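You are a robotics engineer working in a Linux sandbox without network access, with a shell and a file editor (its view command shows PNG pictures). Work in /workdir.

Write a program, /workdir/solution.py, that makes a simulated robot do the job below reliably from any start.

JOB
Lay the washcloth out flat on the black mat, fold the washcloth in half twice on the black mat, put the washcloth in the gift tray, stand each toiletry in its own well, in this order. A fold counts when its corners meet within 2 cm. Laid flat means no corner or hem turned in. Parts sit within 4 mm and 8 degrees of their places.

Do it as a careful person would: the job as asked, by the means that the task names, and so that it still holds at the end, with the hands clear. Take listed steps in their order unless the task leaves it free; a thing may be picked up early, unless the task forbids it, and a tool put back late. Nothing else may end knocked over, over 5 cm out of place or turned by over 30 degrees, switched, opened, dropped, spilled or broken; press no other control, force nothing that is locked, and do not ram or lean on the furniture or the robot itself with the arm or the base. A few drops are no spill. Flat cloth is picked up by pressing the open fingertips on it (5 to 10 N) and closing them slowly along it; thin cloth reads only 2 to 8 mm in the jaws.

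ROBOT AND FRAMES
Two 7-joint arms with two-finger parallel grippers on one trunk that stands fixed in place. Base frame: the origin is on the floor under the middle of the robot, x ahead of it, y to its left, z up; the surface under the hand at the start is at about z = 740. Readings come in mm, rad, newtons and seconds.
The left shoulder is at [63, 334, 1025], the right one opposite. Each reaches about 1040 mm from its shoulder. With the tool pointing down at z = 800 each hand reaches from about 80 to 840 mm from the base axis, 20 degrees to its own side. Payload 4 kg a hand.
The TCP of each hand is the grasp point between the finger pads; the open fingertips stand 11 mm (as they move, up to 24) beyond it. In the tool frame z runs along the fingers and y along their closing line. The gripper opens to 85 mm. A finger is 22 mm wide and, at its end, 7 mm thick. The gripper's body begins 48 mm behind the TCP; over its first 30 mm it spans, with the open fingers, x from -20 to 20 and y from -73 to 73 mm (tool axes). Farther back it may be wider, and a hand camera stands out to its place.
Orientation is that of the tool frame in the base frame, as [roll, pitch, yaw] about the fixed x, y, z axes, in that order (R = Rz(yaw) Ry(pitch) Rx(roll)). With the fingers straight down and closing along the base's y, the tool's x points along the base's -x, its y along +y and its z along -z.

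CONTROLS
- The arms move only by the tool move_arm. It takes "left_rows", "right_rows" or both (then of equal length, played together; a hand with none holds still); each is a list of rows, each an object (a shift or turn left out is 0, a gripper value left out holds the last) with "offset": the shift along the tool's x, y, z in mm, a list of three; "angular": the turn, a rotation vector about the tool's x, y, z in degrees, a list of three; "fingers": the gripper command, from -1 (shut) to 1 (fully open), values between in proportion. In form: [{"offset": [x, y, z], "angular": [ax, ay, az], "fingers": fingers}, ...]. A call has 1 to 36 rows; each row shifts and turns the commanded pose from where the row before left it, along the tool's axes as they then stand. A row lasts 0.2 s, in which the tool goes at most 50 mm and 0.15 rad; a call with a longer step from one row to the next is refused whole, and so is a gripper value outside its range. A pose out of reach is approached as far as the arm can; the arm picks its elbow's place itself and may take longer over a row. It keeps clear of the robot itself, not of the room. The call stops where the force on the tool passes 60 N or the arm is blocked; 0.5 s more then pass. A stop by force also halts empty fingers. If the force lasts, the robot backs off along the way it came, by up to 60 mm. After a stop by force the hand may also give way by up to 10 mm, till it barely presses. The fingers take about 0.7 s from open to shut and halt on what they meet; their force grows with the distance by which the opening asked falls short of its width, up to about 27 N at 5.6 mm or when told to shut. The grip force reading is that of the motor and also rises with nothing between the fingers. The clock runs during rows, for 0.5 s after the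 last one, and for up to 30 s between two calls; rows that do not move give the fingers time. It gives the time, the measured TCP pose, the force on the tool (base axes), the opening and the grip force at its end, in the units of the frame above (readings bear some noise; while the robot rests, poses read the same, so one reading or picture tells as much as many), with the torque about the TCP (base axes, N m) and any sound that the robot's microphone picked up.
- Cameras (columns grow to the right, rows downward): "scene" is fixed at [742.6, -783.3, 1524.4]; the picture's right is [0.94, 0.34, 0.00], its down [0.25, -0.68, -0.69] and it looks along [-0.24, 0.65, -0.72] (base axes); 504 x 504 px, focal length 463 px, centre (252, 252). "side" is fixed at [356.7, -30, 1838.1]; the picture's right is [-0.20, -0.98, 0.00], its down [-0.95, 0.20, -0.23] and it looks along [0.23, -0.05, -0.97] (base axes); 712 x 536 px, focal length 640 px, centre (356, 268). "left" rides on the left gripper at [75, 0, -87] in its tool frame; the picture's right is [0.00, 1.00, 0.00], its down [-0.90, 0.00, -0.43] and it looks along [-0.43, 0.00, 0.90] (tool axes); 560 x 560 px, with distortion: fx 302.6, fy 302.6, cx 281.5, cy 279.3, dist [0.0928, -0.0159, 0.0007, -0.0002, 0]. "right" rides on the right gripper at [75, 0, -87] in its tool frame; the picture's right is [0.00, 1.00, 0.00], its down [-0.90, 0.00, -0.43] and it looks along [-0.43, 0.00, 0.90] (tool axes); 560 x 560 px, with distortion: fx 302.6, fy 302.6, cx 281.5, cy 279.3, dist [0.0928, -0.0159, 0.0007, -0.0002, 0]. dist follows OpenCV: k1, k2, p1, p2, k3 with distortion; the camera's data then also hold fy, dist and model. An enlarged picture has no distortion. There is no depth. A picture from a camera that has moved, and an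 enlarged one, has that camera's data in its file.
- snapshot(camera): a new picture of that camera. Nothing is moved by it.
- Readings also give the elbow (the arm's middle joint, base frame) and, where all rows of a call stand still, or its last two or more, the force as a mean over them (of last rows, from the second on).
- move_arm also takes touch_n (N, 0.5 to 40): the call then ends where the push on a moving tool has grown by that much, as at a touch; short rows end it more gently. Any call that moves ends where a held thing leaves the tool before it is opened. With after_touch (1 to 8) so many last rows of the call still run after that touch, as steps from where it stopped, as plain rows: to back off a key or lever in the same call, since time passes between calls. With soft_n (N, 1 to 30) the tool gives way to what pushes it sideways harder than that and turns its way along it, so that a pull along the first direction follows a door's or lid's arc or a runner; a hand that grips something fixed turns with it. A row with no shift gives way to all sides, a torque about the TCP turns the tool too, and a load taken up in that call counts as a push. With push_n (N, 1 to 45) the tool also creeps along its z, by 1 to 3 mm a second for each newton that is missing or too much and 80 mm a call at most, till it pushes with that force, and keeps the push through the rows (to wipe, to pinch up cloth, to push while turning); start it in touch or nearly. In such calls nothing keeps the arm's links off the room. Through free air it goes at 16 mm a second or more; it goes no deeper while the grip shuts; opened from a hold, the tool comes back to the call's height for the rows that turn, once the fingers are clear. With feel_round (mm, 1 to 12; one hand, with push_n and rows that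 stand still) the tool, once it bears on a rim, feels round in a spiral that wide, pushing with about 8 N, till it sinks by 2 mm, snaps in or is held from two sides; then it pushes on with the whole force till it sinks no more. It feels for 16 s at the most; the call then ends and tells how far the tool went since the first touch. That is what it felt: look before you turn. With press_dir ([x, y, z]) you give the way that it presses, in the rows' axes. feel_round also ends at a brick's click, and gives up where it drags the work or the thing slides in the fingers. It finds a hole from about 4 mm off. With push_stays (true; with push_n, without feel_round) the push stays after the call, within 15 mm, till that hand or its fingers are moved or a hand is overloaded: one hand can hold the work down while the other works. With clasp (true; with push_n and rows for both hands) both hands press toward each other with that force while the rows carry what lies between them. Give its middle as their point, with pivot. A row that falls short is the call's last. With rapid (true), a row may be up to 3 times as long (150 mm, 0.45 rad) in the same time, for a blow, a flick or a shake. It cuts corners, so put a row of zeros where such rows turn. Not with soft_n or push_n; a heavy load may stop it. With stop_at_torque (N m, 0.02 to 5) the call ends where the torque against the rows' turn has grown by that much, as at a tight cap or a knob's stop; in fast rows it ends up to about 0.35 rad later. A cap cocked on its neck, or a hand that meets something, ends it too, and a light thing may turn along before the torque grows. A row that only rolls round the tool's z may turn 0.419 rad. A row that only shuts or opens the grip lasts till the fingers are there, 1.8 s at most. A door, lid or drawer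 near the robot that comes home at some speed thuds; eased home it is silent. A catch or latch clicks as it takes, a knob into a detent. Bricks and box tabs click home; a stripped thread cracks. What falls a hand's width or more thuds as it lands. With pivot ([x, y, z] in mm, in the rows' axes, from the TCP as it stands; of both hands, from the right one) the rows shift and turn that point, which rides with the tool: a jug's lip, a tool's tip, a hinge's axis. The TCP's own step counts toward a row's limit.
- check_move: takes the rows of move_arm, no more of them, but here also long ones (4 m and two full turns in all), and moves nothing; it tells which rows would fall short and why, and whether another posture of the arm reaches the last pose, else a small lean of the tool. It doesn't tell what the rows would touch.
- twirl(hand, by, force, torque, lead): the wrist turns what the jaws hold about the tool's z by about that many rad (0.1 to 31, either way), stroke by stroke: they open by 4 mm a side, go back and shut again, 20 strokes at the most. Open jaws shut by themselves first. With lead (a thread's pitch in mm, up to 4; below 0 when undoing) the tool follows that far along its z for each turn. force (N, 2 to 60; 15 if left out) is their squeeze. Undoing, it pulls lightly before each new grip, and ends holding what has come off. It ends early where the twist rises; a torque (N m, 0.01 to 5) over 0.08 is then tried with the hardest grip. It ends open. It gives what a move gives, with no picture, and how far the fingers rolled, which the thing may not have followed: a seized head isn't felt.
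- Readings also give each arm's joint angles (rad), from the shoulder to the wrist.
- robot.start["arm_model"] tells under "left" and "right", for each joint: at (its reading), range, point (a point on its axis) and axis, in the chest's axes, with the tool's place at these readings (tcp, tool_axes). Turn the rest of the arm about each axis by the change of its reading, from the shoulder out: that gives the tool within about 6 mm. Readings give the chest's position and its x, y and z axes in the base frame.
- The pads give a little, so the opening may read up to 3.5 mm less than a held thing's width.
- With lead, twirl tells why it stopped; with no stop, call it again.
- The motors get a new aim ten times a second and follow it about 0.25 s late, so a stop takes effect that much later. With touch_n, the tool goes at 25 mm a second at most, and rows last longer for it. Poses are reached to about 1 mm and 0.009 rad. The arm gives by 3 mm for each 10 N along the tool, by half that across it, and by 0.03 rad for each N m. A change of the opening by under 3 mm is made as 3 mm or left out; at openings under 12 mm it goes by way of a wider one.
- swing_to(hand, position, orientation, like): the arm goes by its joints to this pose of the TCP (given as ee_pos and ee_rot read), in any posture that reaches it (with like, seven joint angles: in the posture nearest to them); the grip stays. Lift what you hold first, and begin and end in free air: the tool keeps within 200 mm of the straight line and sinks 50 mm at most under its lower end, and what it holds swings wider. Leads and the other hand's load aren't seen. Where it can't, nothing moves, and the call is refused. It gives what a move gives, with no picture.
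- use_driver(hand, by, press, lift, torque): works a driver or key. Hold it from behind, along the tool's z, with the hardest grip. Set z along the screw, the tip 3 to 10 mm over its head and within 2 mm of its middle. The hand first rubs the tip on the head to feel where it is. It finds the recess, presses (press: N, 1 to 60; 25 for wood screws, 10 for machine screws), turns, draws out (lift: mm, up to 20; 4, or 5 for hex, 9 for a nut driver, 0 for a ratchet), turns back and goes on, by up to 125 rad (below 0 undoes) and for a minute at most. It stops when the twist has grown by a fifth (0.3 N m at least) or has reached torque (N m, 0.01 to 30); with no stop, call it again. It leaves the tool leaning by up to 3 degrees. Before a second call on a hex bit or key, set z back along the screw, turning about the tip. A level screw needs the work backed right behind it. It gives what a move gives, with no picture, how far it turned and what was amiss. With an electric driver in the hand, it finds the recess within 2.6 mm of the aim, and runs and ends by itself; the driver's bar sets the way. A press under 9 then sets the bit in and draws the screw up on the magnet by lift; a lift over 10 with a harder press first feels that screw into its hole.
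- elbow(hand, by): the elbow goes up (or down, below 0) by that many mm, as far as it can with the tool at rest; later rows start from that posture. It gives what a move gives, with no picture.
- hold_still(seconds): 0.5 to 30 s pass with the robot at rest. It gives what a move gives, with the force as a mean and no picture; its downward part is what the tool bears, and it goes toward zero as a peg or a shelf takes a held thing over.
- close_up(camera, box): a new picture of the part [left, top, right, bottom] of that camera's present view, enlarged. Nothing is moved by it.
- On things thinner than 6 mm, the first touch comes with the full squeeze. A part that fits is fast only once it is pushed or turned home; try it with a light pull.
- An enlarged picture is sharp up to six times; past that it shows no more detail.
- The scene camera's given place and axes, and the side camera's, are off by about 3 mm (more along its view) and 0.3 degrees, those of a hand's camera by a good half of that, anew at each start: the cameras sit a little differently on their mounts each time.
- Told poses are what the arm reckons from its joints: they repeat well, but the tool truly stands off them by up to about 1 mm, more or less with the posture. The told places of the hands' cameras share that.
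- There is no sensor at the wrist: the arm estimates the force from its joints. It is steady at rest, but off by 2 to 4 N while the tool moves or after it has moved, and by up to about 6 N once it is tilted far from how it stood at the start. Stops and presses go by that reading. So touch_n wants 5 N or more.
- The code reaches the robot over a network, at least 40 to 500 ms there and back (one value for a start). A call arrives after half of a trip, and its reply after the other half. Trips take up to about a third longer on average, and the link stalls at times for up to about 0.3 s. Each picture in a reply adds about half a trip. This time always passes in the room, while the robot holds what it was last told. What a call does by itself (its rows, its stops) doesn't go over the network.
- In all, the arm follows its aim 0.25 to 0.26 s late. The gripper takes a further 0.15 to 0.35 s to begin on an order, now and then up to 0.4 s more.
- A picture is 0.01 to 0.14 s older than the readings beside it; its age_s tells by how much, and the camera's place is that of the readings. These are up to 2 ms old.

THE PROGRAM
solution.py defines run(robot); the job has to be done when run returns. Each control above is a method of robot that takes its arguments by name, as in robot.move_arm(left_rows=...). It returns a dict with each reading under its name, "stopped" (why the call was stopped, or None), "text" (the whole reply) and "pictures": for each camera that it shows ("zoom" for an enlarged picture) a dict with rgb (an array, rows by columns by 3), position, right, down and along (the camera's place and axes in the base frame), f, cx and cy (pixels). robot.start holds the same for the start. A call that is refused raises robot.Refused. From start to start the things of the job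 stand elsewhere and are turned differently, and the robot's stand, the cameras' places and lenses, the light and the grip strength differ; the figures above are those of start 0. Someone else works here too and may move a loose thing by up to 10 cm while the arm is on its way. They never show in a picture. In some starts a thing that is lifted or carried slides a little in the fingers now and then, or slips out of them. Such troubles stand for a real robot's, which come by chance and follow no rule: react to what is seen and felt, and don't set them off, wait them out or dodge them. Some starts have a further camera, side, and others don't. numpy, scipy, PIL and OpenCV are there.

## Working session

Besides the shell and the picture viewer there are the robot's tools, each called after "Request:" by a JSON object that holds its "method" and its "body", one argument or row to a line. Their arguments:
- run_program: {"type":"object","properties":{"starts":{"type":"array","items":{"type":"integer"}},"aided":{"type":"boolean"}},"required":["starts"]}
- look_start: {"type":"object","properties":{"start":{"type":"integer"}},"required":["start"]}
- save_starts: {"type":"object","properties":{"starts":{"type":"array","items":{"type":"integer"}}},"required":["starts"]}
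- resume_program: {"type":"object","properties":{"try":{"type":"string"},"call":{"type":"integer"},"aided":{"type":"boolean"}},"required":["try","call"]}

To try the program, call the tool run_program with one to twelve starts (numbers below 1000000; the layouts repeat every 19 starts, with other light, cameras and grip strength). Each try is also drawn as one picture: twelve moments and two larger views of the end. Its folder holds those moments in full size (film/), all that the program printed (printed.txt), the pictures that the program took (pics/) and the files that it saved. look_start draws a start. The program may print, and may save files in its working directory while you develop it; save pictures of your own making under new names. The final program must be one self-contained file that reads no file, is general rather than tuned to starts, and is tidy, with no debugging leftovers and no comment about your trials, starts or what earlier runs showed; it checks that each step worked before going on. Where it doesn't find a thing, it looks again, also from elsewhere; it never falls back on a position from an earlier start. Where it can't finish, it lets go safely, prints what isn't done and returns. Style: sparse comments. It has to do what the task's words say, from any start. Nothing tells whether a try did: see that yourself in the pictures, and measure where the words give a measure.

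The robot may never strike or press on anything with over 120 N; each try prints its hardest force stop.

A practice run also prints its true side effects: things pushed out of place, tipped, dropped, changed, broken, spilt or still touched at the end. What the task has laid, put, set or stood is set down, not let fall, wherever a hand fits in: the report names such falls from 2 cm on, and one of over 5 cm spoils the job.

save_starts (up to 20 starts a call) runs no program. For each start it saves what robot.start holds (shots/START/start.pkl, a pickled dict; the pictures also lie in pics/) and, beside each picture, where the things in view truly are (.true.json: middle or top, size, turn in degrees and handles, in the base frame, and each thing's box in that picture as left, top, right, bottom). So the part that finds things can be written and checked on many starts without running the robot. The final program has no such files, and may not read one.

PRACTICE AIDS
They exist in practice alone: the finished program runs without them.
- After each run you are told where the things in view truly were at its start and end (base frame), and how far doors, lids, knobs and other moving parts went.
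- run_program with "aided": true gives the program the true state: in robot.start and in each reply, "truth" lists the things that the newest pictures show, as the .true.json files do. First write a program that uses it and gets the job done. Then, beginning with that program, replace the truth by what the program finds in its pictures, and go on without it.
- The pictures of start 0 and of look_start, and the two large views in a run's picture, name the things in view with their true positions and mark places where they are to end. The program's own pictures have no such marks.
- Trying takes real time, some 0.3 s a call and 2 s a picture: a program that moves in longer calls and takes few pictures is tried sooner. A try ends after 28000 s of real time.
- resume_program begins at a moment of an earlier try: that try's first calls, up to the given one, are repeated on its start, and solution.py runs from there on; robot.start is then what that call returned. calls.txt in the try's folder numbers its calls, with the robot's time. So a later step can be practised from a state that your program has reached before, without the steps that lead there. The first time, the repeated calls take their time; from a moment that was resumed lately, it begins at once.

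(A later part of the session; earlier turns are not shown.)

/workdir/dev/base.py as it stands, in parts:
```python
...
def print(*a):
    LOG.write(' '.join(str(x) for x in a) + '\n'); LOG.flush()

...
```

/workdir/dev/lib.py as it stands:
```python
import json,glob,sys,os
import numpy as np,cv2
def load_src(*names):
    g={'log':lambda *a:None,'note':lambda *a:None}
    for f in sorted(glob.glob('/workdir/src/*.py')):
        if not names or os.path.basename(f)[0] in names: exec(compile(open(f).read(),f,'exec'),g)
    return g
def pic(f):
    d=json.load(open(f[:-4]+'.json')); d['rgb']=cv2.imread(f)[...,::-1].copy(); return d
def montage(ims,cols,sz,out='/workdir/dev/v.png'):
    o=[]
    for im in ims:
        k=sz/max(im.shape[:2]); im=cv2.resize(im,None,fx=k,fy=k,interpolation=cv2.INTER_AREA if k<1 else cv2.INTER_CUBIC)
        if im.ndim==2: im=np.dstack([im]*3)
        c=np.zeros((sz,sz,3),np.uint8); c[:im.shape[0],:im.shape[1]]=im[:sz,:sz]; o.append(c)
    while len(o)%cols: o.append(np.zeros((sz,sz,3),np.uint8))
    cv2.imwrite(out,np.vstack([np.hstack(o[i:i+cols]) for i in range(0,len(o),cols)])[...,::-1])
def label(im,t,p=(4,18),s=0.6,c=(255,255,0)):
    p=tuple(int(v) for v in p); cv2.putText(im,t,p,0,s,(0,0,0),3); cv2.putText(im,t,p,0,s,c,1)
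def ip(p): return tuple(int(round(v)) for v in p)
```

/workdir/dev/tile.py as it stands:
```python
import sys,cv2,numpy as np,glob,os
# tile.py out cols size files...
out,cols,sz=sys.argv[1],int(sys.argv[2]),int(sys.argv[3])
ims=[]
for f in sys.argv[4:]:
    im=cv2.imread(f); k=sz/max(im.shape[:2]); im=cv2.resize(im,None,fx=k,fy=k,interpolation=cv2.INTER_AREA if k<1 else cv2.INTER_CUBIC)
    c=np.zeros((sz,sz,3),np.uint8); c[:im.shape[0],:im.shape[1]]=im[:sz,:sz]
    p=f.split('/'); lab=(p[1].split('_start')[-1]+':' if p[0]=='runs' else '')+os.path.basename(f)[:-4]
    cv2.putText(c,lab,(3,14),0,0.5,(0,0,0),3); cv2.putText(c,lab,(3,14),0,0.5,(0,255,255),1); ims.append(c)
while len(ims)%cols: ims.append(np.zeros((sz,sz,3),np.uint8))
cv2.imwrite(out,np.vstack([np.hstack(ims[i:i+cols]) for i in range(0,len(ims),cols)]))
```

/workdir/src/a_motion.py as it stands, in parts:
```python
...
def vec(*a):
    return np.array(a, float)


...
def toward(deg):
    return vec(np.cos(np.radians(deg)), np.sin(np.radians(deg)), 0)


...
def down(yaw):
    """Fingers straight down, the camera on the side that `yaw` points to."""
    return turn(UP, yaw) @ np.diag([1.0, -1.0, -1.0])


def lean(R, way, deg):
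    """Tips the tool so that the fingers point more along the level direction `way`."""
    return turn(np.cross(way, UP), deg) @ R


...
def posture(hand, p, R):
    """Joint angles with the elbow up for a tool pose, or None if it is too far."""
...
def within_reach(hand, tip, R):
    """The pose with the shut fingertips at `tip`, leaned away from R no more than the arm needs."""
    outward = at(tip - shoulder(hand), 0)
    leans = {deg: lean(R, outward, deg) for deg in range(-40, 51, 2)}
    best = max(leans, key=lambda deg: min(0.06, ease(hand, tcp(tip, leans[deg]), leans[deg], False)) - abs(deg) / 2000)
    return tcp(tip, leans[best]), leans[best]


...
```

Request:
{"method": "run_program", "body": {
  "starts": [2,3,4,5,6,8],
  "aided": true
}}

```text
start 2: the program ran to its end; ended at 127 s after 64 calls; force stops 0; side effects: none; picture: runs/009_start2/film.png
truly, at the start (base frame, mm): washcloth middle [500.0, 269.0, 763.0], its own corners [[520.0, 338.0, 749.0], [444.0, 276.0, 745.0], [480.0, 129.0, 745.0], [575.0, 331.0, 746.0]], 33% lying open; black mat top [451.0, 230.0, 742.0], turned -90.0 degrees; gift tray top [386.0, -90.0, 746.0], turned -90.0 degrees; toner bottle middle [297.0, -328.0, 785.0], turned -130.0 degrees; cream jar middle [354.0, -260.0, 760.0], turned 64.0 degrees; soap carton middle [692.0, -146.0, 765.0], turned -69.0 degrees; serum bottle middle [442.0, -349.0, 778.0], turned 68.0 degrees; balm stick middle [410.0, -301.0, 771.0], turned 113.0 degrees; gift tray middle [426.0, -90.0, 758.0], turned -90.0 degrees; gold grid middle [546.0, -405.0, 744.0], turned -87.0 degrees; purple colour pan middle [396.0, -420.0, 744.0], turned -103.0 degrees; pink colour pan middle [316.0, -420.0, 744.0], turned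 -96.0 degrees; cream colour pan middle [436.0, -485.0, 744.0], turned -81.0 degrees; blue colour pan middle [376.0, -485.0, 744.0], turned -103.0 degrees; leaflet middle [802.0, 196.0, 873.0], turned -93.0 degrees; brown colour pan middle [316.0, -485.0, 744.0], turned -93.0 degrees
truly, at the end (base frame, mm): washcloth middle [531.0, 238.0, 752.0], its own corners [[516.0, 388.0, 745.0], [516.0, 112.0, 745.0], [578.0, 99.0, 764.0], [569.0, 361.0, 768.0]], 40% lying open; black mat top [451.0, 230.0, 742.0], turned -90.0 degrees; gift tray top [386.0, -90.0, 746.0], turned -90.0 degrees; toner bottle middle [297.0, -328.0, 785.0], turned -130.0 degrees; cream jar middle [354.0, -260.0, 760.0], turned 64.0 degrees; soap carton middle [692.0, -146.0, 765.0], turned -69.0 degrees; serum bottle middle [442.0, -349.0, 778.0], turned 68.0 degrees; balm stick middle [410.0, -301.0, 771.0], turned 113.0 degrees; gift tray middle [426.0, -90.0, 758.0], turned -90.0 degrees; gold grid middle [546.0, -405.0, 744.0], turned -87.0 degrees; purple colour pan middle [396.0, -420.0, 744.0], turned -103.0 degrees; pink colour pan middle [316.0, -420.0, 744.0], turned -96.0 degrees; cream colour pan middle [436.0, -485.0, 744.0], turned -81.0 degrees; blue colour pan middle [376.0, -485.0, 744.0], turned -103.0 degrees; brown colour pan middle [316.0, -485.0, 744.0], turned -93.0 degrees
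truly, parts that move: palette lid turns from 0 (shut) to 112 (open) degrees: 112 at the start, 112 to 112 on the way, 112 at the end

start 3: the program ran to its end; ended at 123 s after 63 calls; force stops 0; side effects: none; picture: runs/009_start3/film.png
truly, at the start (base frame, mm): washcloth middle [501.0, 239.0, 765.0], its own corners [[497.0, 315.0, 748.0], [459.0, 228.0, 746.0], [568.0, 123.0, 745.0], [553.0, 322.0, 746.0]], 28% lying open; black mat top [451.0, 230.0, 742.0], turned -90.0 degrees; gift tray top [386.0, -90.0, 746.0], turned -90.0 degrees; toner bottle middle [650.0, -179.0, 785.0], turned -135.0 degrees; cream jar middle [343.0, -292.0, 760.0], turned -41.0 degrees; soap carton middle [671.0, -268.0, 765.0], turned -175.0 degrees; serum bottle middle [533.0, -269.0, 778.0], turned -79.0 degrees; balm stick middle [411.0, -309.0, 771.0], turned 94.0 degrees; leaflet middle [775.0, 94.0, 873.0], turned -98.0 degrees; gold grid middle [546.0, -405.0, 744.0], turned -87.0 degrees; gift tray middle [426.0, -90.0, 758.0], turned -90.0 degrees; purple colour pan middle [396.0, -420.0, 744.0], turned -103.0 degrees; pink colour pan middle [316.0, -420.0, 744.0], turned -96.0 degrees; cream colour pan middle [436.0, -485.0, 744.0], turned -81.0 degrees; blue colour pan middle [376.0, -485.0, 744.0], turned -103.0 degrees; brown colour pan middle [316.0, -485.0, 744.0], turned -93.0 degrees
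truly, at the end (base frame, mm): washcloth middle [452.0, 235.0, 745.0], its own corners [[566.0, 386.0, 745.0], [598.0, 109.0, 745.0], [327.0, 91.0, 752.0], [300.0, 349.0, 754.0]], 97% lying open; black mat top [451.0, 230.0, 742.0], turned -90.0 degrees; gift tray top [386.0, -90.0, 746.0], turned -90.0 degrees; toner bottle middle [650.0, -179.0, 785.0], turned -135.0 degrees; cream jar middle [343.0, -292.0, 760.0], turned -41.0 degrees; soap carton middle [671.0, -268.0, 765.0], turned -175.0 degrees; serum bottle middle [533.0, -269.0, 778.0], turned -79.0 degrees; balm stick middle [411.0, -309.0, 771.0], turned 94.0 degrees; gift tray middle [426.0, -90.0, 758.0], turned -90.0 degrees; gold grid middle [546.0, -405.0, 744.0], turned -87.0 degrees; purple colour pan middle [396.0, -420.0, 744.0], turned -103.0 degrees; pink colour pan middle [316.0, -420.0, 744.0], turned -96.0 degrees; leaflet middle [775.0, 94.0, 873.0], turned -98.0 degrees; cream colour pan middle [436.0, -485.0, 744.0], turned -81.0 degrees; blue colour pan middle [376.0, -485.0, 744.0], turned -103.0 degrees; brown colour pan middle [316.0, -485.0, 744.0], turned -93.0 degrees
truly, parts that move: palette lid turns from 0 (shut) to 112 (open) degrees: 112 at the start, 112 to 112 on the way, 112 at the end

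start 4: the program ran to its end; ended at 135 s after 73 calls; force stops 0; side effects: none; picture: runs/009_start4/film.png
truly, at the start (base frame, mm): washcloth middle [543.0, 120.0, 767.0], its own corners [[548.0, 188.0, 748.0], [500.0, 108.0, 745.0], [576.0, -11.0, 745.0], [590.0, 196.0, 746.0]], 29% lying open; black mat top [601.0, 130.0, 742.0], turned -90.0 degrees; gift tray top [536.0, -190.0, 746.0], turned -90.0 degrees; toner bottle middle [692.0, -367.0, 785.0], turned 46.0 degrees; cream jar middle [582.0, -338.0, 760.0], turned 86.0 degrees; soap carton middle [812.0, -321.0, 765.0], turned 13.0 degrees; serum bottle middle [587.0, -419.0, 778.0], turned 28.0 degrees; balm stick middle [502.0, -416.0, 771.0], turned 26.0 degrees; purple colour pan middle [546.0, -520.0, 744.0], turned -103.0 degrees; pink colour pan middle [466.0, -520.0, 744.0], turned -96.0 degrees; gift tray middle [576.0, -190.0, 758.0], turned -90.0 degrees; blue colour pan middle [526.0, -585.0, 744.0], turned -103.0 degrees; gold grid middle [696.0, -505.0, 744.0], turned -87.0 degrees; brown colour pan middle [466.0, -585.0, 744.0], turned -93.0 degrees; cream colour pan middle [586.0, -585.0, 744.0], turned -81.0 degrees; palette lid middle [731.0, -720.0, 839.0], turned to 112.0 degrees (shut 0.0, open 112.0)
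truly, at the end (base frame, mm): washcloth middle [570.0, 143.0, 745.0], its own corners [[682.0, 296.0, 745.0], [721.0, 21.0, 745.0], [449.0, -6.0, 754.0], [416.0, 255.0, 743.0]], 99% lying open; black mat top [601.0, 130.0, 742.0], turned -90.0 degrees; gift tray top [536.0, -190.0, 746.0], turned -90.0 degrees; toner bottle middle [692.0, -367.0, 785.0], turned 46.0 degrees; cream jar middle [582.0, -338.0, 760.0], turned 86.0 degrees; soap carton middle [812.0, -321.0, 765.0], turned 13.0 degrees; serum bottle middle [587.0, -419.0, 778.0], turned 28.0 degrees; balm stick middle [502.0, -416.0, 771.0], turned 26.0 degrees; gift tray middle [576.0, -190.0, 758.0], turned -90.0 degrees; gold grid middle [696.0, -505.0, 744.0], turned -87.0 degrees; purple colour pan middle [546.0, -520.0, 744.0], turned -103.0 degrees; leaflet middle [918.0, -20.0, 873.0], turned -92.0 degrees; pink colour pan middle [466.0, -520.0, 744.0], turned -96.0 degrees; cream colour pan middle [586.0, -585.0, 744.0], turned -81.0 degrees; blue colour pan middle [526.0, -585.0, 744.0], turned -103.0 degrees; brown colour pan middle [466.0, -585.0, 744.0], turned -93.0 degrees
truly, parts that move: palette lid turns from 0 (shut) to 112 (open) degrees: 112 at the start, 112 to 112 on the way, 112 at the end

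start 5: the program ran to its end; ended at 111 s after 63 calls; force stops 0; side effects: none; picture: runs/009_start5/film.png
truly, at the start (base frame, mm): washcloth middle [518.0, 142.0, 765.0], its own corners [[486.0, 211.0, 746.0], [474.0, 114.0, 745.0], [591.0, 26.0, 745.0], [545.0, 230.0, 745.0]], 31% lying open; black mat top [501.0, 130.0, 742.0], turned -90.0 degrees; gift tray top [436.0, -190.0, 746.0], turned -90.0 degrees; toner bottle middle [685.0, -280.0, 785.0], turned -20.0 degrees; cream jar middle [513.0, -350.0, 760.0], turned -135.0 degrees; soap carton middle [614.0, -343.0, 765.0], turned -57.0 degrees; serum bottle middle [420.0, -334.0, 778.0], turned 65.0 degrees; balm stick middle [558.0, -408.0, 771.0], turned 38.0 degrees; purple colour pan middle [446.0, -520.0, 744.0], turned -103.0 degrees; gold grid middle [596.0, -505.0, 744.0], turned -87.0 degrees; gift tray middle [476.0, -190.0, 758.0], turned -90.0 degrees; pink colour pan middle [366.0, -520.0, 744.0], turned -96.0 degrees; cream colour pan middle [486.0, -585.0, 744.0], turned -81.0 degrees; blue colour pan middle [426.0, -585.0, 744.0], turned -103.0 degrees; brown colour pan middle [366.0, -585.0, 744.0], turned -93.0 degrees; leaflet middle [811.0, 56.0, 873.0], turned -88.0 degrees
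truly, at the end (base frame, mm): washcloth middle [492.0, 128.0, 745.0], its own corners [[345.0, 254.0, 746.0], [358.0, -5.0, 752.0], [632.0, -7.0, 745.0], [617.0, 268.0, 752.0]], 99% lying open; black mat top [501.0, 130.0, 742.0], turned -90.0 degrees; gift tray top [436.0, -190.0, 746.0], turned -90.0 degrees; toner bottle middle [685.0, -280.0, 785.0], turned -20.0 degrees; cream jar middle [513.0, -350.0, 760.0], turned -135.0 degrees; soap carton middle [614.0, -343.0, 765.0], turned -57.0 degrees; serum bottle middle [420.0, -334.0, 778.0], turned 65.0 degrees; balm stick middle [558.0, -408.0, 771.0], turned 38.0 degrees; gift tray middle [476.0, -190.0, 758.0], turned -90.0 degrees; purple colour pan middle [446.0, -520.0, 744.0], turned -103.0 degrees; gold grid middle [596.0, -505.0, 744.0], turned -87.0 degrees; pink colour pan middle [366.0, -520.0, 744.0], turned -96.0 degrees; leaflet middle [811.0, 56.0, 873.0], turned -88.0 degrees; cream colour pan middle [486.0, -585.0, 744.0], turned -81.0 degrees; blue colour pan middle [426.0, -585.0, 744.0], turned -103.0 degrees; brown colour pan middle [366.0, -585.0, 744.0], turned -93.0 degrees

start 6: the program ran to its end; ended at 143 s after 80 calls; force stops 0; side effects: none; picture: runs/009_start6/film.png
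truly, at the start (base frame, mm): washcloth middle [517.0, 175.0, 765.0], its own corners [[487.0, 243.0, 748.0], [474.0, 144.0, 745.0], [593.0, 60.0, 745.0], [543.0, 271.0, 745.0]], 31% lying open; black mat top [551.0, 180.0, 742.0], turned -90.0 degrees; gift tray top [486.0, -140.0, 746.0], turned -90.0 degrees; toner bottle middle [581.0, -293.0, 785.0], turned -157.0 degrees; cream jar middle [390.0, -376.0, 760.0], turned -79.0 degrees; soap carton middle [516.0, -366.0, 765.0], turned 160.0 degrees; serum bottle middle [731.0, -244.0, 778.0], turned 65.0 degrees; balm stick middle [736.0, -366.0, 771.0], turned 5.0 degrees; gift tray middle [526.0, -140.0, 758.0], turned -90.0 degrees; purple colour pan middle [496.0, -470.0, 744.0], turned -103.0 degrees; pink colour pan middle [416.0, -470.0, 744.0], turned -96.0 degrees; gold grid middle [646.0, -455.0, 744.0], turned -87.0 degrees; blue colour pan middle [476.0, -535.0, 744.0], turned -103.0 degrees; cream colour pan middle [536.0, -535.0, 744.0], turned -81.0 degrees; brown colour pan middle [416.0, -535.0, 744.0], turned -93.0 degrees; leaflet middle [900.0, 45.0, 873.0], turned -86.0 degrees
truly, at the end (base frame, mm): washcloth middle [465.0, 160.0, 750.0], its own corners [[405.0, 300.0, 750.0], [401.0, 282.0, 764.0], [394.0, 43.0, 761.0], [384.0, 34.0, 754.0]], 50% lying open; black mat top [551.0, 180.0, 742.0], turned -90.0 degrees; gift tray top [486.0, -140.0, 746.0], turned -90.0 degrees; toner bottle middle [581.0, -293.0, 785.0], turned -157.0 degrees; cream jar middle [390.0, -376.0, 760.0], turned -79.0 degrees; soap carton middle [516.0, -366.0, 765.0], turned 160.0 degrees; serum bottle middle [731.0, -244.0, 778.0], turned 65.0 degrees; balm stick middle [736.0, -366.0, 771.0], turned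 5.0 degrees; gift tray middle [526.0, -140.0, 758.0], turned -90.0 degrees; gold grid middle [646.0, -455.0, 744.0], turned -87.0 degrees; purple colour pan middle [496.0, -470.0, 744.0], turned -103.0 degrees; pink colour pan middle [416.0, -470.0, 744.0], turned -96.0 degrees; leaflet middle [900.0, 45.0, 873.0], turned -86.0 degrees; cream colour pan middle [536.0, -535.0, 744.0], turned -81.0 degrees; blue colour pan middle [476.0, -535.0, 744.0], turned -103.0 degrees; brown colour pan middle [416.0, -535.0, 744.0], turned -93.0 degrees

start 8: the program ran to its end; ended at 133 s after 77 calls; force stops 0; side effects: none; picture: runs/009_start8/film.png
truly, at the start (base frame, mm): washcloth middle [484.0, 289.0, 764.0], its own corners [[480.0, 367.0, 747.0], [429.0, 282.0, 745.0], [505.0, 152.0, 745.0], [536.0, 363.0, 747.0]], 32% lying open; black mat top [451.0, 230.0, 742.0], turned -90.0 degrees; gift tray top [386.0, -90.0, 746.0], turned -90.0 degrees; toner bottle middle [467.0, -268.0, 785.0], turned 56.0 degrees; cream jar middle [404.0, -242.0, 760.0], turned -92.0 degrees; soap carton middle [532.0, -282.0, 765.0], turned -87.0 degrees; serum bottle middle [326.0, -232.0, 778.0], turned 111.0 degrees; balm stick middle [258.0, -150.0, 771.0], turned -139.0 degrees; gift tray middle [426.0, -90.0, 758.0], turned -90.0 degrees; gold grid middle [546.0, -405.0, 744.0], turned -87.0 degrees; purple colour pan middle [396.0, -420.0, 744.0], turned -103.0 degrees; leaflet middle [781.0, -19.0, 873.0], turned -81.0 degrees; pink colour pan middle [316.0, -420.0, 744.0], turned -96.0 degrees; cream colour pan middle [436.0, -485.0, 744.0], turned -81.0 degrees; blue colour pan middle [376.0, -485.0, 744.0], turned -103.0 degrees; brown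 colour pan middle [316.0, -485.0, 744.0], turned -93.0 degrees
truly, at the end (base frame, mm): washcloth middle [438.0, 237.0, 745.0], its own corners [[554.0, 391.0, 745.0], [591.0, 115.0, 745.0], [316.0, 87.0, 750.0], [284.0, 350.0, 747.0]], 100% lying open; black mat top [451.0, 230.0, 742.0], turned -90.0 degrees; gift tray top [386.0, -90.0, 746.0], turned -90.0 degrees; toner bottle middle [467.0, -268.0, 785.0], turned 56.0 degrees; cream jar middle [404.0, -242.0, 760.0], turned -92.0 degrees; soap carton middle [532.0, -282.0, 765.0], turned -87.0 degrees; serum bottle middle [326.0, -232.0, 778.0], turned 111.0 degrees; balm stick middle [258.0, -150.0, 771.0], turned -139.0 degrees; gift tray middle [426.0, -90.0, 758.0], turned -90.0 degrees; leaflet middle [781.0, -19.0, 873.0], turned -81.0 degrees; purple colour pan middle [396.0, -420.0, 744.0], turned -103.0 degrees; gold grid middle [546.0, -405.0, 744.0], turned -87.0 degrees; pink colour pan middle [316.0, -420.0, 744.0], turned -96.0 degrees; cream colour pan middle [436.0, -485.0, 744.0], turned -81.0 degrees; blue colour pan middle [376.0, -485.0, 744.0], turned -103.0 degrees; brown colour pan middle [316.0, -485.0, 744.0], turned -93.0 degrees
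```

```bash
cd /workdir; for s in 2 3 4 5 6 8; do echo == $s; grep -h -E "^(TROUBLE|PARAM|RESULT|FLAT|   >>)" runs/009_start$s/log.txt | cut -c1-150; done; for s in 2 6; do grep -B14 "RESULT fold" runs/009_start$s/log.txt | grep "| C" | sed 's/move_ t=[0-9.]* r=[0-9]*//' | cut -c1-220; done; python3 dev/tile.py dev/v.png 5 320 runs/009_start{3,4,5,8}/view_3.jpg  $(ls runs/009_start8/show* | tail -1) $(for s in 2 6; do ls runs/009_start$s/view_{1,3}.jpg;  ls runs/009_start$s/show* | tail -2; ls runs/009_start$s/view_4.jpg; done)
```

```text
== 2
PARAM {'span': 6, 'endz': 12, 'open': 30, 'away': 60, 'rise': 2}
RESULT False 0.33 800.00 (55, 98, 151, 223) [47.9, 39.8, 21.0]
RESULT False 0.98 757.00 (273, 277, 271, 254) [-14.1, 8.8, 3.0]
   >> right hand out of reach, approached as far as the arm can: row 8 (row 8: joint 6, 7 at its end (1 is at the shoulder); short by 11.0 mm and 0.07
   >> right hand out of reach, approached as far as the arm can: row 1 (row 1: joint 6, 7 at its end (1 is at the shoulder); short by 19.0 mm and 0.14
RESULT False 0.98 760.00 (272, 259, 268, 276) [-6.1, -5.2, 3.0]
   >> right hand out of reach, approached as far as the arm can: row 11 (row 11: joint 7 at its end (1 is at the shoulder); short by 14.0 mm and 0.07 
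TROUBLE the arm could not carry the cloth there
   >> right hand out of reach, approached as far as the arm can: row 2 (row 2: joint 7 at its end (1 is at the shoulder); short by 16.0 mm and 0.122 r
   >> right hand out of reach, approached as far as the arm can: row 1 (row 1: joint 7 at its end (1 is at the shoulder); short by 18.0 mm and 0.14 ra
RESULT False 0.40 770.00 (63, 276, 66, 262) [78.9, 8.8, 10.0]
   >> right hand out of reach, approached as far as the arm can: row 4 (row 4: joint 5, 7 at its end (1 is at the shoulder); short by 7.0 mm and 0.14 
   >> right hand out of reach, approached as far as the arm can: row 1 (row 1: joint 5, 7 at its end (1 is at the shoulder); short by 6.0 mm and 0.122
== 3
PARAM {'span': 11, 'endz': 12, 'open': 30, 'away': 60, 'rise': 2}
RESULT False 0.28 802.00 (56, 94, 151, 199) [47.2, 13.1, 23.0]
RESULT False 0.96 756.00 (266, 278, 276, 257) [-13.8, 30.1, 3.0]
FLAT 0.98 (279.05, 276.04, 271.96, 275.86)
RESULT True 1.00 752.00 (271, 266, 272, 276) [-8.8, -0.9, 3.0]
   >> right hand out of reach, approached as far as the arm can: row 8 (row 8: joint 6, 7 at its end (1 is at the shoulder); short by 8.0 mm and 0.052
   >> right hand out of reach, approached as far as the arm can: row 1 (row 1: joint 6, 7 at its end (1 is at the shoulder); short by 19.0 mm and 0.12
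FLAT 0.95 (279.49, 273.95, 265.52, 273.38)
RESULT False 0.97 756.00 (268, 278, 271, 259) [-1.8, 9.1, 3.0]
== 4
PARAM {'span': 16, 'endz': 12, 'open': 30, 'away': 60, 'rise': 2}
RESULT False 0.29 805.00 (42, 93, 141, 207) [-54.9, -11.6, 25.0]
RESULT False 0.97 760.00 (271, 278, 269, 255) [-29.9, 10.4, 3.0]
FLAT 0.98 (278.24, 276.54, 272.45, 277.48)
RESULT True 0.99 756.00 (269, 267, 271, 273) [-30.9, -0.6, 3.0]
RESULT False 0.99 754.00 (269, 277, 273, 263) [-27.9, 11.4, 3.0]
== 5
PARAM {'span': 6, 'endz': 28, 'open': 50, 'away': 55, 'rise': 0}
RESULT False 0.31 803.00 (61, 97, 146, 209) [19.1, 11.2, 23.0]
RESULT False 0.85 765.00 (195, 277, 199, 265) [-8.9, -0.8, 4.0]
FLAT 0.98 (280.44, 277.06, 264.54, 278.71)
RESULT False 0.99 752.00 (272, 259, 274, 275) [-6.9, -2.8, 3.0]
   >> left hand out of reach, approached as far as the arm can: row 6 (row 6: the arm would meet the other arm; short by 8.0 mm and 0.017 rad)
   >> left hand out of reach, approached as far as the arm can: row 1 (row 1: the arm would meet the other arm; short by 15.0 mm and 0.035 rad)
TROUBLE the cloth is out of reach
FLAT 0.98 (280.25, 276.03, 264.49, 279.41)
RESULT False 0.99 752.00 (272, 259, 274, 275) [-6.9, -2.8, 3.0]
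== 6
PARAM {'span': 11, 'endz': 28, 'open': 50, 'away': 55, 'rise': 0}
RESULT False 0.31 802.00 (62, 99, 145, 216) [-37.6, -3.9, 23.0]
FLAT 1.01 (284.73, 282.46, 273.00, 279.53)
RESULT True 1.00 755.00 (274, 278, 273, 265) [-28.6, 17.1, 3.0]
FLAT 1.02 (284.53, 281.94, 277.10, 282.39)
RESULT True 1.00 758.00 (277, 273, 265, 275) [-15.6, -7.9, 3.0]
FLAT 1.00 (282.79, 281.77, 274.39, 279.67)
RESULT True 1.00 754.00 (265, 275, 277, 271) [-22.6, -22.9, 3.0]
   >> right hand out of reach, approached as far as the arm can: row 7 (row 7: joint 6, 7 at its end (1 is at the shoulder); short by 6.0 mm and 0.035
   >> right hand out of reach, approached as far as the arm can: row 1 (row 1: joint 6, 7 at its end (1 is at the shoulder); short by 16.0 mm and 0.12
RESULT fold [[405.0, 300.0, 750.0], [401.0, 282.0, 764.0], [394.0, 43.0, 761.0], [384.0, 34.0, 754.0]]
== 8
PARAM {'span': 16, 'endz': 28, 'open': 50, 'away': 55, 'rise': 0}
RESULT False 0.32 803.00 (56, 99, 150, 213) [32.8, 60.4, 22.0]
RESULT False 0.67 770.00 (131, 276, 233, 260) [-54.2, 22.4, 6.0]
RESULT False 0.87 761.00 (201, 275, 202, 275) [-2.2, -12.6, 4.0]
   >> right hand out of reach, approached as far as the arm can: row 8 (row 8: joint 6, 7 at its end (1 is at the shoulder); short by 7.0 mm and 0.035
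   >> right hand out of reach, approached as far as the arm can: row 1 (row 1: joint 6, 7 at its end (1 is at the shoulder); short by 19.0 mm and 0.12
RESULT False 1.00 753.00 (273, 278, 276, 264) [-13.2, 8.4, 3.0]
#63  | L [651.0,254.0,769.1] F[0.1,0.9,6.5] w5.4 g4 | R [631.6,38.5,769.7] F[-0.7,-3.8,6.2] w6.1 g4 | C 405,300,751 650,257,745 631,36,746 384,34,754 o0.96 top763
#64  | L [645.0,250.0,778.3] F[1.2,0.8,-1.4] w5.4 g5 | R [624.3,43.5,777.9] F[0.7,-2.1,0.6] w3.7 g28 | C 405,300,751 644,253,754 624,42,754 384,34,754 o0.94 top773
#66  | L [428.7,271.4,780.7] F[0.1,-0.4,1.0] w5.4 g4 | R [413.9,52.1,780.6] F[2.9,-0.6,0.1] w3.1 g29 | C 405,300,750 434,266,758 419,55,757 385,35,756 o0.47 top785
#68  | L [428.9,271.7,780.6] F[-0.4,0.0,0.1] w50.3 g0 | R [413.7,52.3,780.7] F[1.6,-0.6,0.1] w50.0 g0 | C 405,300,751 425,282,781 399,45,768 384,34,755 o0.50 top781
#69  | L [389.4,309.6,870.2] F[-0.7,-0.5,-1.4] w50.3 g0 | R [376.0,12.3,870.8] F[1.5,-0.8,0.1] w50.0 g0 | C 405,300,750 401,282,764 394,43,761 384,34,754 o0.50 top770ls: cannot access 'runs/009_start2/view_4.jpg': No such file or directory
```

View /workdir/dev/v.png

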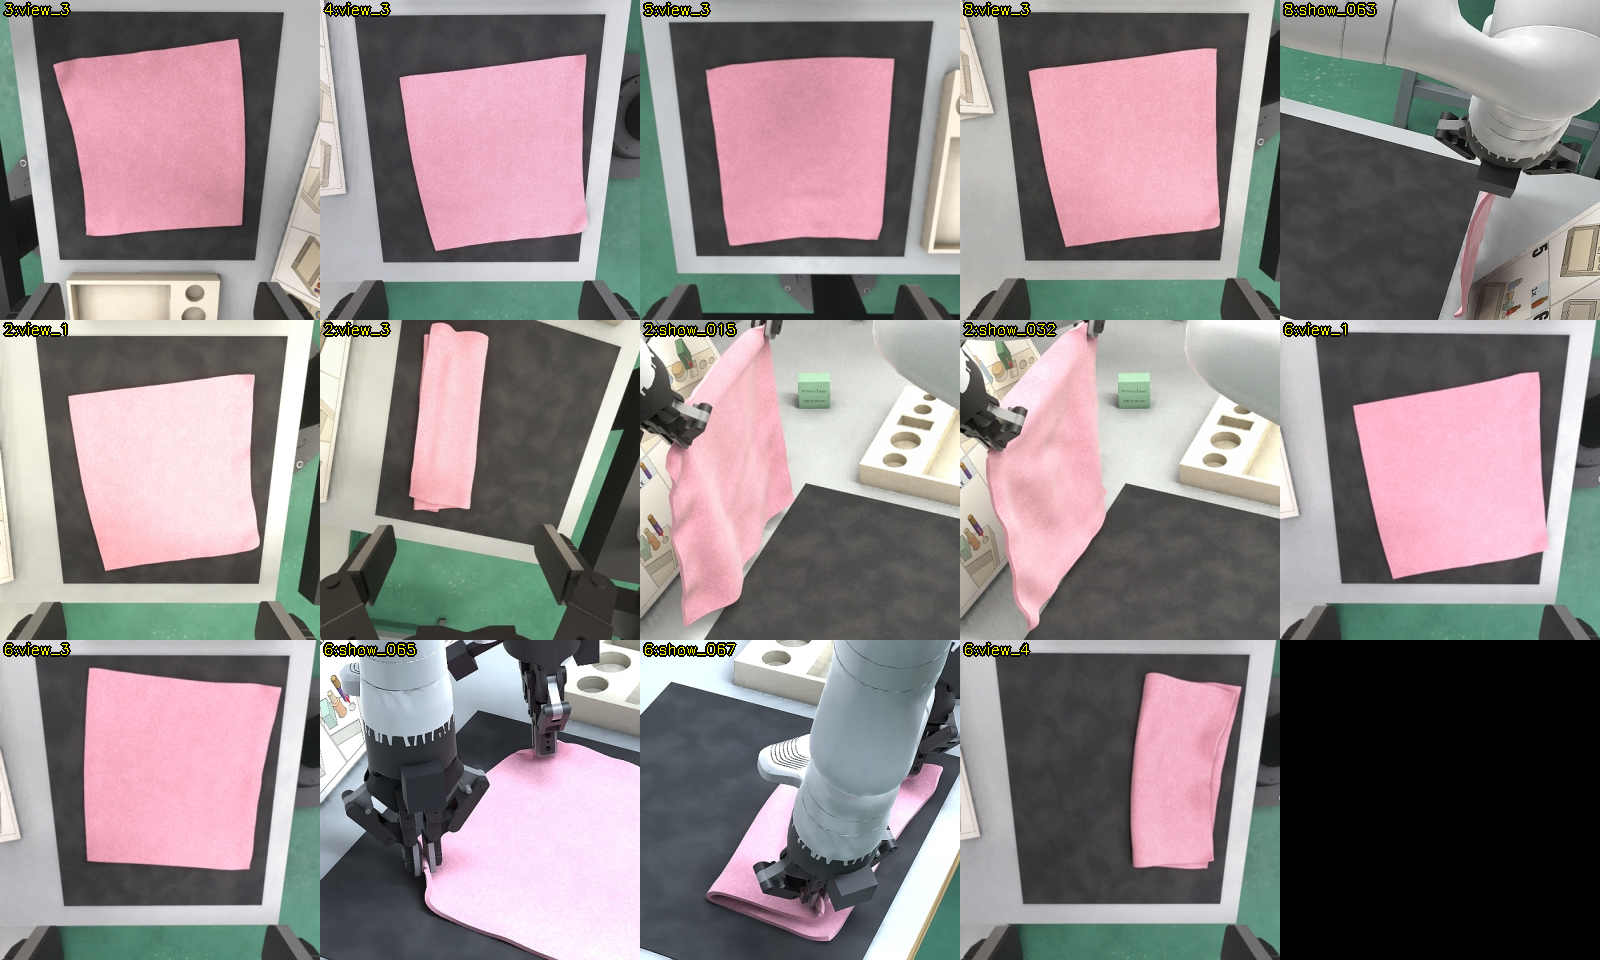

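```bash
cd /workdir; cat > dev/c.sh <<'E'
# c.sh log from to : compact view
sed -n "/^#$2 /,/^#$3 /p" $1 | grep -v -E "^#[0-9]+ (close|snaps)" | sed 's/ F\[[^]]*\]//g; s/ move_ t=[0-9.]* r=[0-9]*//; s/\([0-9]\)\.[0-9]\([],]\)/\1\2/g' | cut -c1-${4:-190}
E
sh dev/c.sh runs/009_start4/log.txt 50 66 | grep -E "C |PAIR"; echo; sh dev/c.sh runs/009_start8/log.txt 6 70 | grep -E "C |PAIR"; echo;  sh dev/c.sh runs/009_start5/log.txt 6 30 | grep -E "C |PAIR"; echo; sh dev/c.sh runs/009_start2/log.txt 22 52 | grep -E "C |PAIR|>>"
```

```text
PAIR 0.36 (1, -1) 179.84 84.68
#57 | L [661,238,769] w6.4 g18 | R [674,27,769] w6.4 g3 | C 422,258,747 437,-9,757 676,27,745 665,238,757 o0.94 top760
#58 | L [656,232,778] w6.4 g17 | R [669,31,778] w6.0 g3 | C 422,258,747 437,-9,757 671,30,755 659,232,767 o0.93 top769
#59 | L [756,253,1029] w6.4 g18 | R [753,-11,1030] w5.6 g3 | C 755,274,770 749,5,768 757,2,1011 760,245,1022 o0.07 top1039
#61 | L [461,251,777] w6.4 g17 | R [464,-7,780] w6.0 g3 | C 682,296,745 721,21,745 472,0,756 469,247,769 o0.86 top779
#62 | L [462,250,777] w30.4 g0 | R [464,-6,780] w30.0 g0 | C 682,296,745 721,21,745 475,-1,771 479,251,772 o0.91 top778
#63 | L [418,295,868] w30.4 g0 | R [421,-49,870] w30.0 g0 | C 682,296,745 721,21,745 449,-6,754 416,255,743 o0.99 top754

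#13 | R [519,194,769] w7.3 g6 | C 480,367,747 429,282,745 519,192,746 536,363,747 o0.30 top802
#14 | R [520,198,776] w4.0 g36 | C 480,367,747 429,282,745 521,198,754 536,363,747 o0.29 top802
#15 | R [476,65,840] w4.0 g36 | C 486,354,745 430,282,746 477,65,818 579,261,749 o0.40 top832
PAIR 0.40 (1, -1) 180.28 95.96
#24 | L [536,241,774] w5.3 g26 | C 486,355,745 430,282,746 477,65,817 543,244,748 o0.38 top832
#25 | L [531,237,780] w4.8 g25 | C 487,354,745 429,282,746 477,65,817 538,240,753 o0.37 top832
#26 | L [639,350,1029] w3.5 g37 | R [640,87,1031] w4.0 g36 | C 685,402,875 656,187,795 641,104,1015 666,336,992 o0.15 top1033
#28 | L [348,354,795] w2.9 g37 | R [343,85,794] w4.0 g37 | C 440,441,743 544,185,745 354,96,775 442,312,758 o0.60 top792
#29 | L [348,354,795] w49.9 g0 | R [343,85,793] w49.9 g0 | C 436,439,743 544,185,745 343,67,764 442,308,758 o0.67 top770
PAIR 0.39 (1, -1) 180.28 80.61
#42 | L [419,394,769] w4.4 g24 | R [502,202,768] w4.4 g37 | C 421,395,744 502,201,745 343,67,764 442,308,758 o0.62 top770
#43 | L [418,390,780] w4.4 g24 | R [497,203,778] w4.4 g37 | C 420,391,756 497,202,754 343,67,764 442,308,758 o0.61 top773
#44 | L [641,351,1030] w4.4 g23 | R [640,88,1030] w4.0 g37 | C 642,335,1012 641,102,1010 657,81,766 662,352,766 o0.09 top1038
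#46 | L [345,347,795] w4.8 g25 | R [344,90,795] w4.0 g37 | C 351,336,773 352,98,775 577,77,745 576,352,752 o0.84 top799
#47 | L [345,342,794] w49.5 g0 | R [344,92,797] w49.5 g0 | C 375,354,751 375,79,751 577,77,745 576,352,752 o0.87 top761
PAIR 0.39 (1, -1) 180.28 78.17
#60 | L [544,320,769] w5.9 g28 | R [547,106,769] w5.9 g4 | C 375,354,751 375,79,751 548,105,746 545,323,753 o0.82 top762
#61 | L [538,316,779] w5.5 g29 | R [542,109,777] w3.5 g37 | C 375,354,751 375,79,751 542,108,753 540,319,763 o0.80 top773
#62 | L [641,351,1030] w5.5 g28 | R [639,88,1030] w3.5 g37 | C 642,375,773 656,107,763 640,103,1011 643,343,1018 o0.09 top1040
#64 | L [345,347,795] w5.5 g29 | R [342,87,795] w3.5 g37 | C 555,391,745 591,115,745 352,96,775 349,342,781 o0.84 top794
#65 | L [344,343,794] w49.5 g0 | R [341,89,796] w49.9 g0 | C 554,391,745 591,115,745 316,87,750 284,350,747 o1.00 top753

#12 | R [587,70,769] w8.0 g6 | C 486,211,747 474,114,745 589,69,747 545,230,745 o0.29 top802
#13 | R [587,76,778] w6.8 g2 | C 486,211,746 474,114,745 589,76,756 545,230,745 o0.28 top802
#14 | R [592,-64,839] w6.8 g3 | C 490,203,747 474,114,746 595,-65,817 629,154,748 o0.40 top832
#15 | L [585,207,1026] w85.2 g0 | C 490,202,745 474,114,746 595,-65,817 629,154,748 o0.40 top831
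PAIR 0.44 (1, -1) 179.79 98.72
#23 | L [597,126,768] w7.2 g5 | C 489,202,745 474,114,746 595,-65,817 600,127,749 o0.38 top831
#24 | L [586,118,778] w7.2 g6 | C 489,202,745 474,114,746 595,-65,817 589,119,758 o0.35 top831
#25 | L [689,245,1029] w7.2 g5 | R [687,-5,1030] w6.8 g3 | C 695,272,768 683,3,765 688,14,1015 691,231,1014 o0.08 top1040
#27 | L [395,240,796] w7.2 g6 | R [394,4,797] w7.2 g3 | C 609,278,745 622,1,745 402,11,777 402,234,778 o0.82 top795
#28 | L [394,241,796] w50.5 g0 | R [394,5,797] w50.0 g0 | C 609,278,745 622,1,745 423,-8,760 415,257,760 o0.85 top765

PAIR 0.37 (1, -1) 180.40 83.21
#29 | L [525,356,769] w6.8 g5 | R [556,147,768] w6.8 g4 | C 526,358,746 556,146,746 319,94,757 282,346,745 o0.93 top764
#30 | L [520,351,779] w6.8 g4 | R [551,150,777] w6.4 g3 | C 522,353,756 552,148,755 319,94,757 282,346,745 o0.92 top773
#31 | L [642,345,1030] w3.6 g27 | R [642,95,1031] w6.4 g3 | C 644,331,1010 644,108,1011 647,89,763 630,355,768 o0.10 top1034
#33 | L [348,340,779] w3.2 g26 | R [345,98,776] w6.4 g3 | C 354,338,750 354,104,756 586,91,745 572,367,746 o0.85 top778
#34 | L [349,340,778] w30.4 g0 | R [345,98,776] w30.4 g0 | C 360,342,750 361,96,754 585,91,745 572,367,746 o0.90 top774
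#35 | L [305,382,868] w30.4 g0 | R [304,57,868] w30.4 g0 | C 300,348,747 317,89,760 585,91,745 572,367,746 o0.98 top760
   >> right hand out of reach, approached as far as the arm can: row 8 (row 8: joint 6, 7 at its end (1 is at the shoulder); short by 11.0 mm and 0.07 rad)
   >> right hand out of reach, approached as far as the arm can: row 1 (row 1: joint 6, 7 at its end (1 is at the shoulder); short by 19.0 mm and 0.14 rad)
PAIR 0.34 (1, -1) 180.40 82.62
#47 | L [544,333,768] w7.6 g5 | R [555,123,769] w5.6 g5 | C 300,348,747 317,89,760 555,121,746 547,335,750 o0.94 top760
#48 | L [540,326,779] w7.6 g6 | R [551,127,778] w5.6 g4 | C 300,348,747 317,89,760 551,125,755 542,329,761 o0.92 top764
#49 | L [533,337,1059] w7.6 g6 | R [541,110,1044] w5.6 g4 | C 516,387,806 514,116,777 542,115,1021 536,332,1041 o0.15 top1051
   >> right hand out of reach, approached as far as the arm can: row 11 (row 11: joint 7 at its end (1 is at the shoulder); short by 14.0 mm and 0.07 rad)
#50 | L [532,342,792] w7.6 g6 | R [542,104,793] w5.6 g5 | C 516,388,745 516,112,745 543,109,770 535,337,774 o0.38 top787
#51 | L [531,343,792] w54.8 g0 | R [543,104,793] w54.8 g0 | C 516,388,745 516,112,745 566,100,777 553,345,781 o0.39 top782
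#52 | L [532,343,910] w54.8 g0 | R [543,105,909] w54.8 g0 | C 516,388,745 516,112,745 578,99,764 569,361,768 o0.40 top770
```

```bash
cd /workdir; sed -n 34,37p runs/009_start2/calls.txt | cut -c1-300; grep -A3 -E "^#(35|36|37) " runs/009_start2/log.txt | cut -c1-200 | head -8; cd dev; python3 - <<'E'
from lib import *
globals().update(load_src())
np.set_printoptions(precision=2,suppress=True)
for tip,way,sl,sw in (((556,147,745),135,0,0),((641,109,1010),180,35,90),((351,109,757),225,35,45),((310,66,847),225,35,45)):
    p,R=within_reach('right',vec(*tip),lean(down(way-90),toward(sw),sl)); print(posture('right',p,R))
for y in range(-180,180,30): print(y,posture('right',vec(470,-150,970),down(y)))
E
```

```text
34 69.8 s move_arm
35 72.8 s move_arm
36 74.0 s move_arm
37 77.8 s move_arm
#35 move_ t=72.8 r=199 | L [305.4,382.2,868.9] F[-0.2,-0.3,2.1] w30.4 g0 | R [304.4,57.5,868.1] F[-0.9,-0.7,1.2] w30.4 g0 | C 300,348,747 317,89,760 585,91,745 572,367,746 o0.98 top760
#36 move_ t=74.0 r=200 | L [305.7,382.3,910.0] F[1.6,-0.2,2.3] w30.4 g0 | R [303.8,57.6,909.9] F[0.0,0.0,1.2] w30.4 g0
#37 move_ t=77.8 r=204 | L [453.2,293.1,1114.9] F[0.9,-0.4,1.0] w85.2 g0 | R [399.5,-63.5,944.1] F[-0.5,0.5,-2.0] w85.2 g0
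   >> right hand out of reach, approached as far as the arm can: row 8 (row 8: joint 6, 7 at its end (1 is at the shoulder); short by 11.0 mm and 0.07 rad)
#38 move_ t=78.9 r=206 | L [452.2,291.9,1115.9] F[1.2,0.1,0.3] w85.2 g0
   >> right hand out of reach, approached as far as the arm can: row 1 (row 1: joint 6, 7 at its end (1 is at the shoulder); short by 19.0 mm and 0.14 rad)
[ 0.77  1.2   0.    0.7  -0.    1.25  0.02]
[ 0.41  0.86  0.    0.77 -0.58  1.3   1.26]
[ 1.09  0.71  0.    2.15  2.51  0.29 -1.21]
[ 1.16  0.41  0.    2.34  2.29  0.28 -1.05]
-180 [ 0.42  0.4   0.    1.61 -0.    1.13  2.72]
-150 [ 0.42  0.4   0.    1.61 -0.    1.13 -3.04]
-120 [ 0.42  0.4   0.    1.61 -0.    1.13 -2.51]
-90 [ 0.42  0.4   0.    1.61 -0.    1.13 -1.99]
-60 [ 0.42  0.4   0.    1.61 -0.    1.13 -1.46]
-30 [ 0.42  0.4   0.    1.61 -0.    1.13 -0.94]
0 [ 0.42  0.4   0.    1.61 -0.    1.13 -0.42]
30 [ 0.42  0.4   0.    1.61 -0.    1.13  0.11]
60 [ 0.42  0.4   0.    1.61 -0.    1.13  0.63]
90 [ 0.42  0.4   0.    1.61 -0.    1.13  1.15]
120 [ 0.42  0.4   0.    1.61 -0.    1.13  1.68]
150 [ 0.42  0.4   0.    1.61 -0.    1.13  2.2 ]
```

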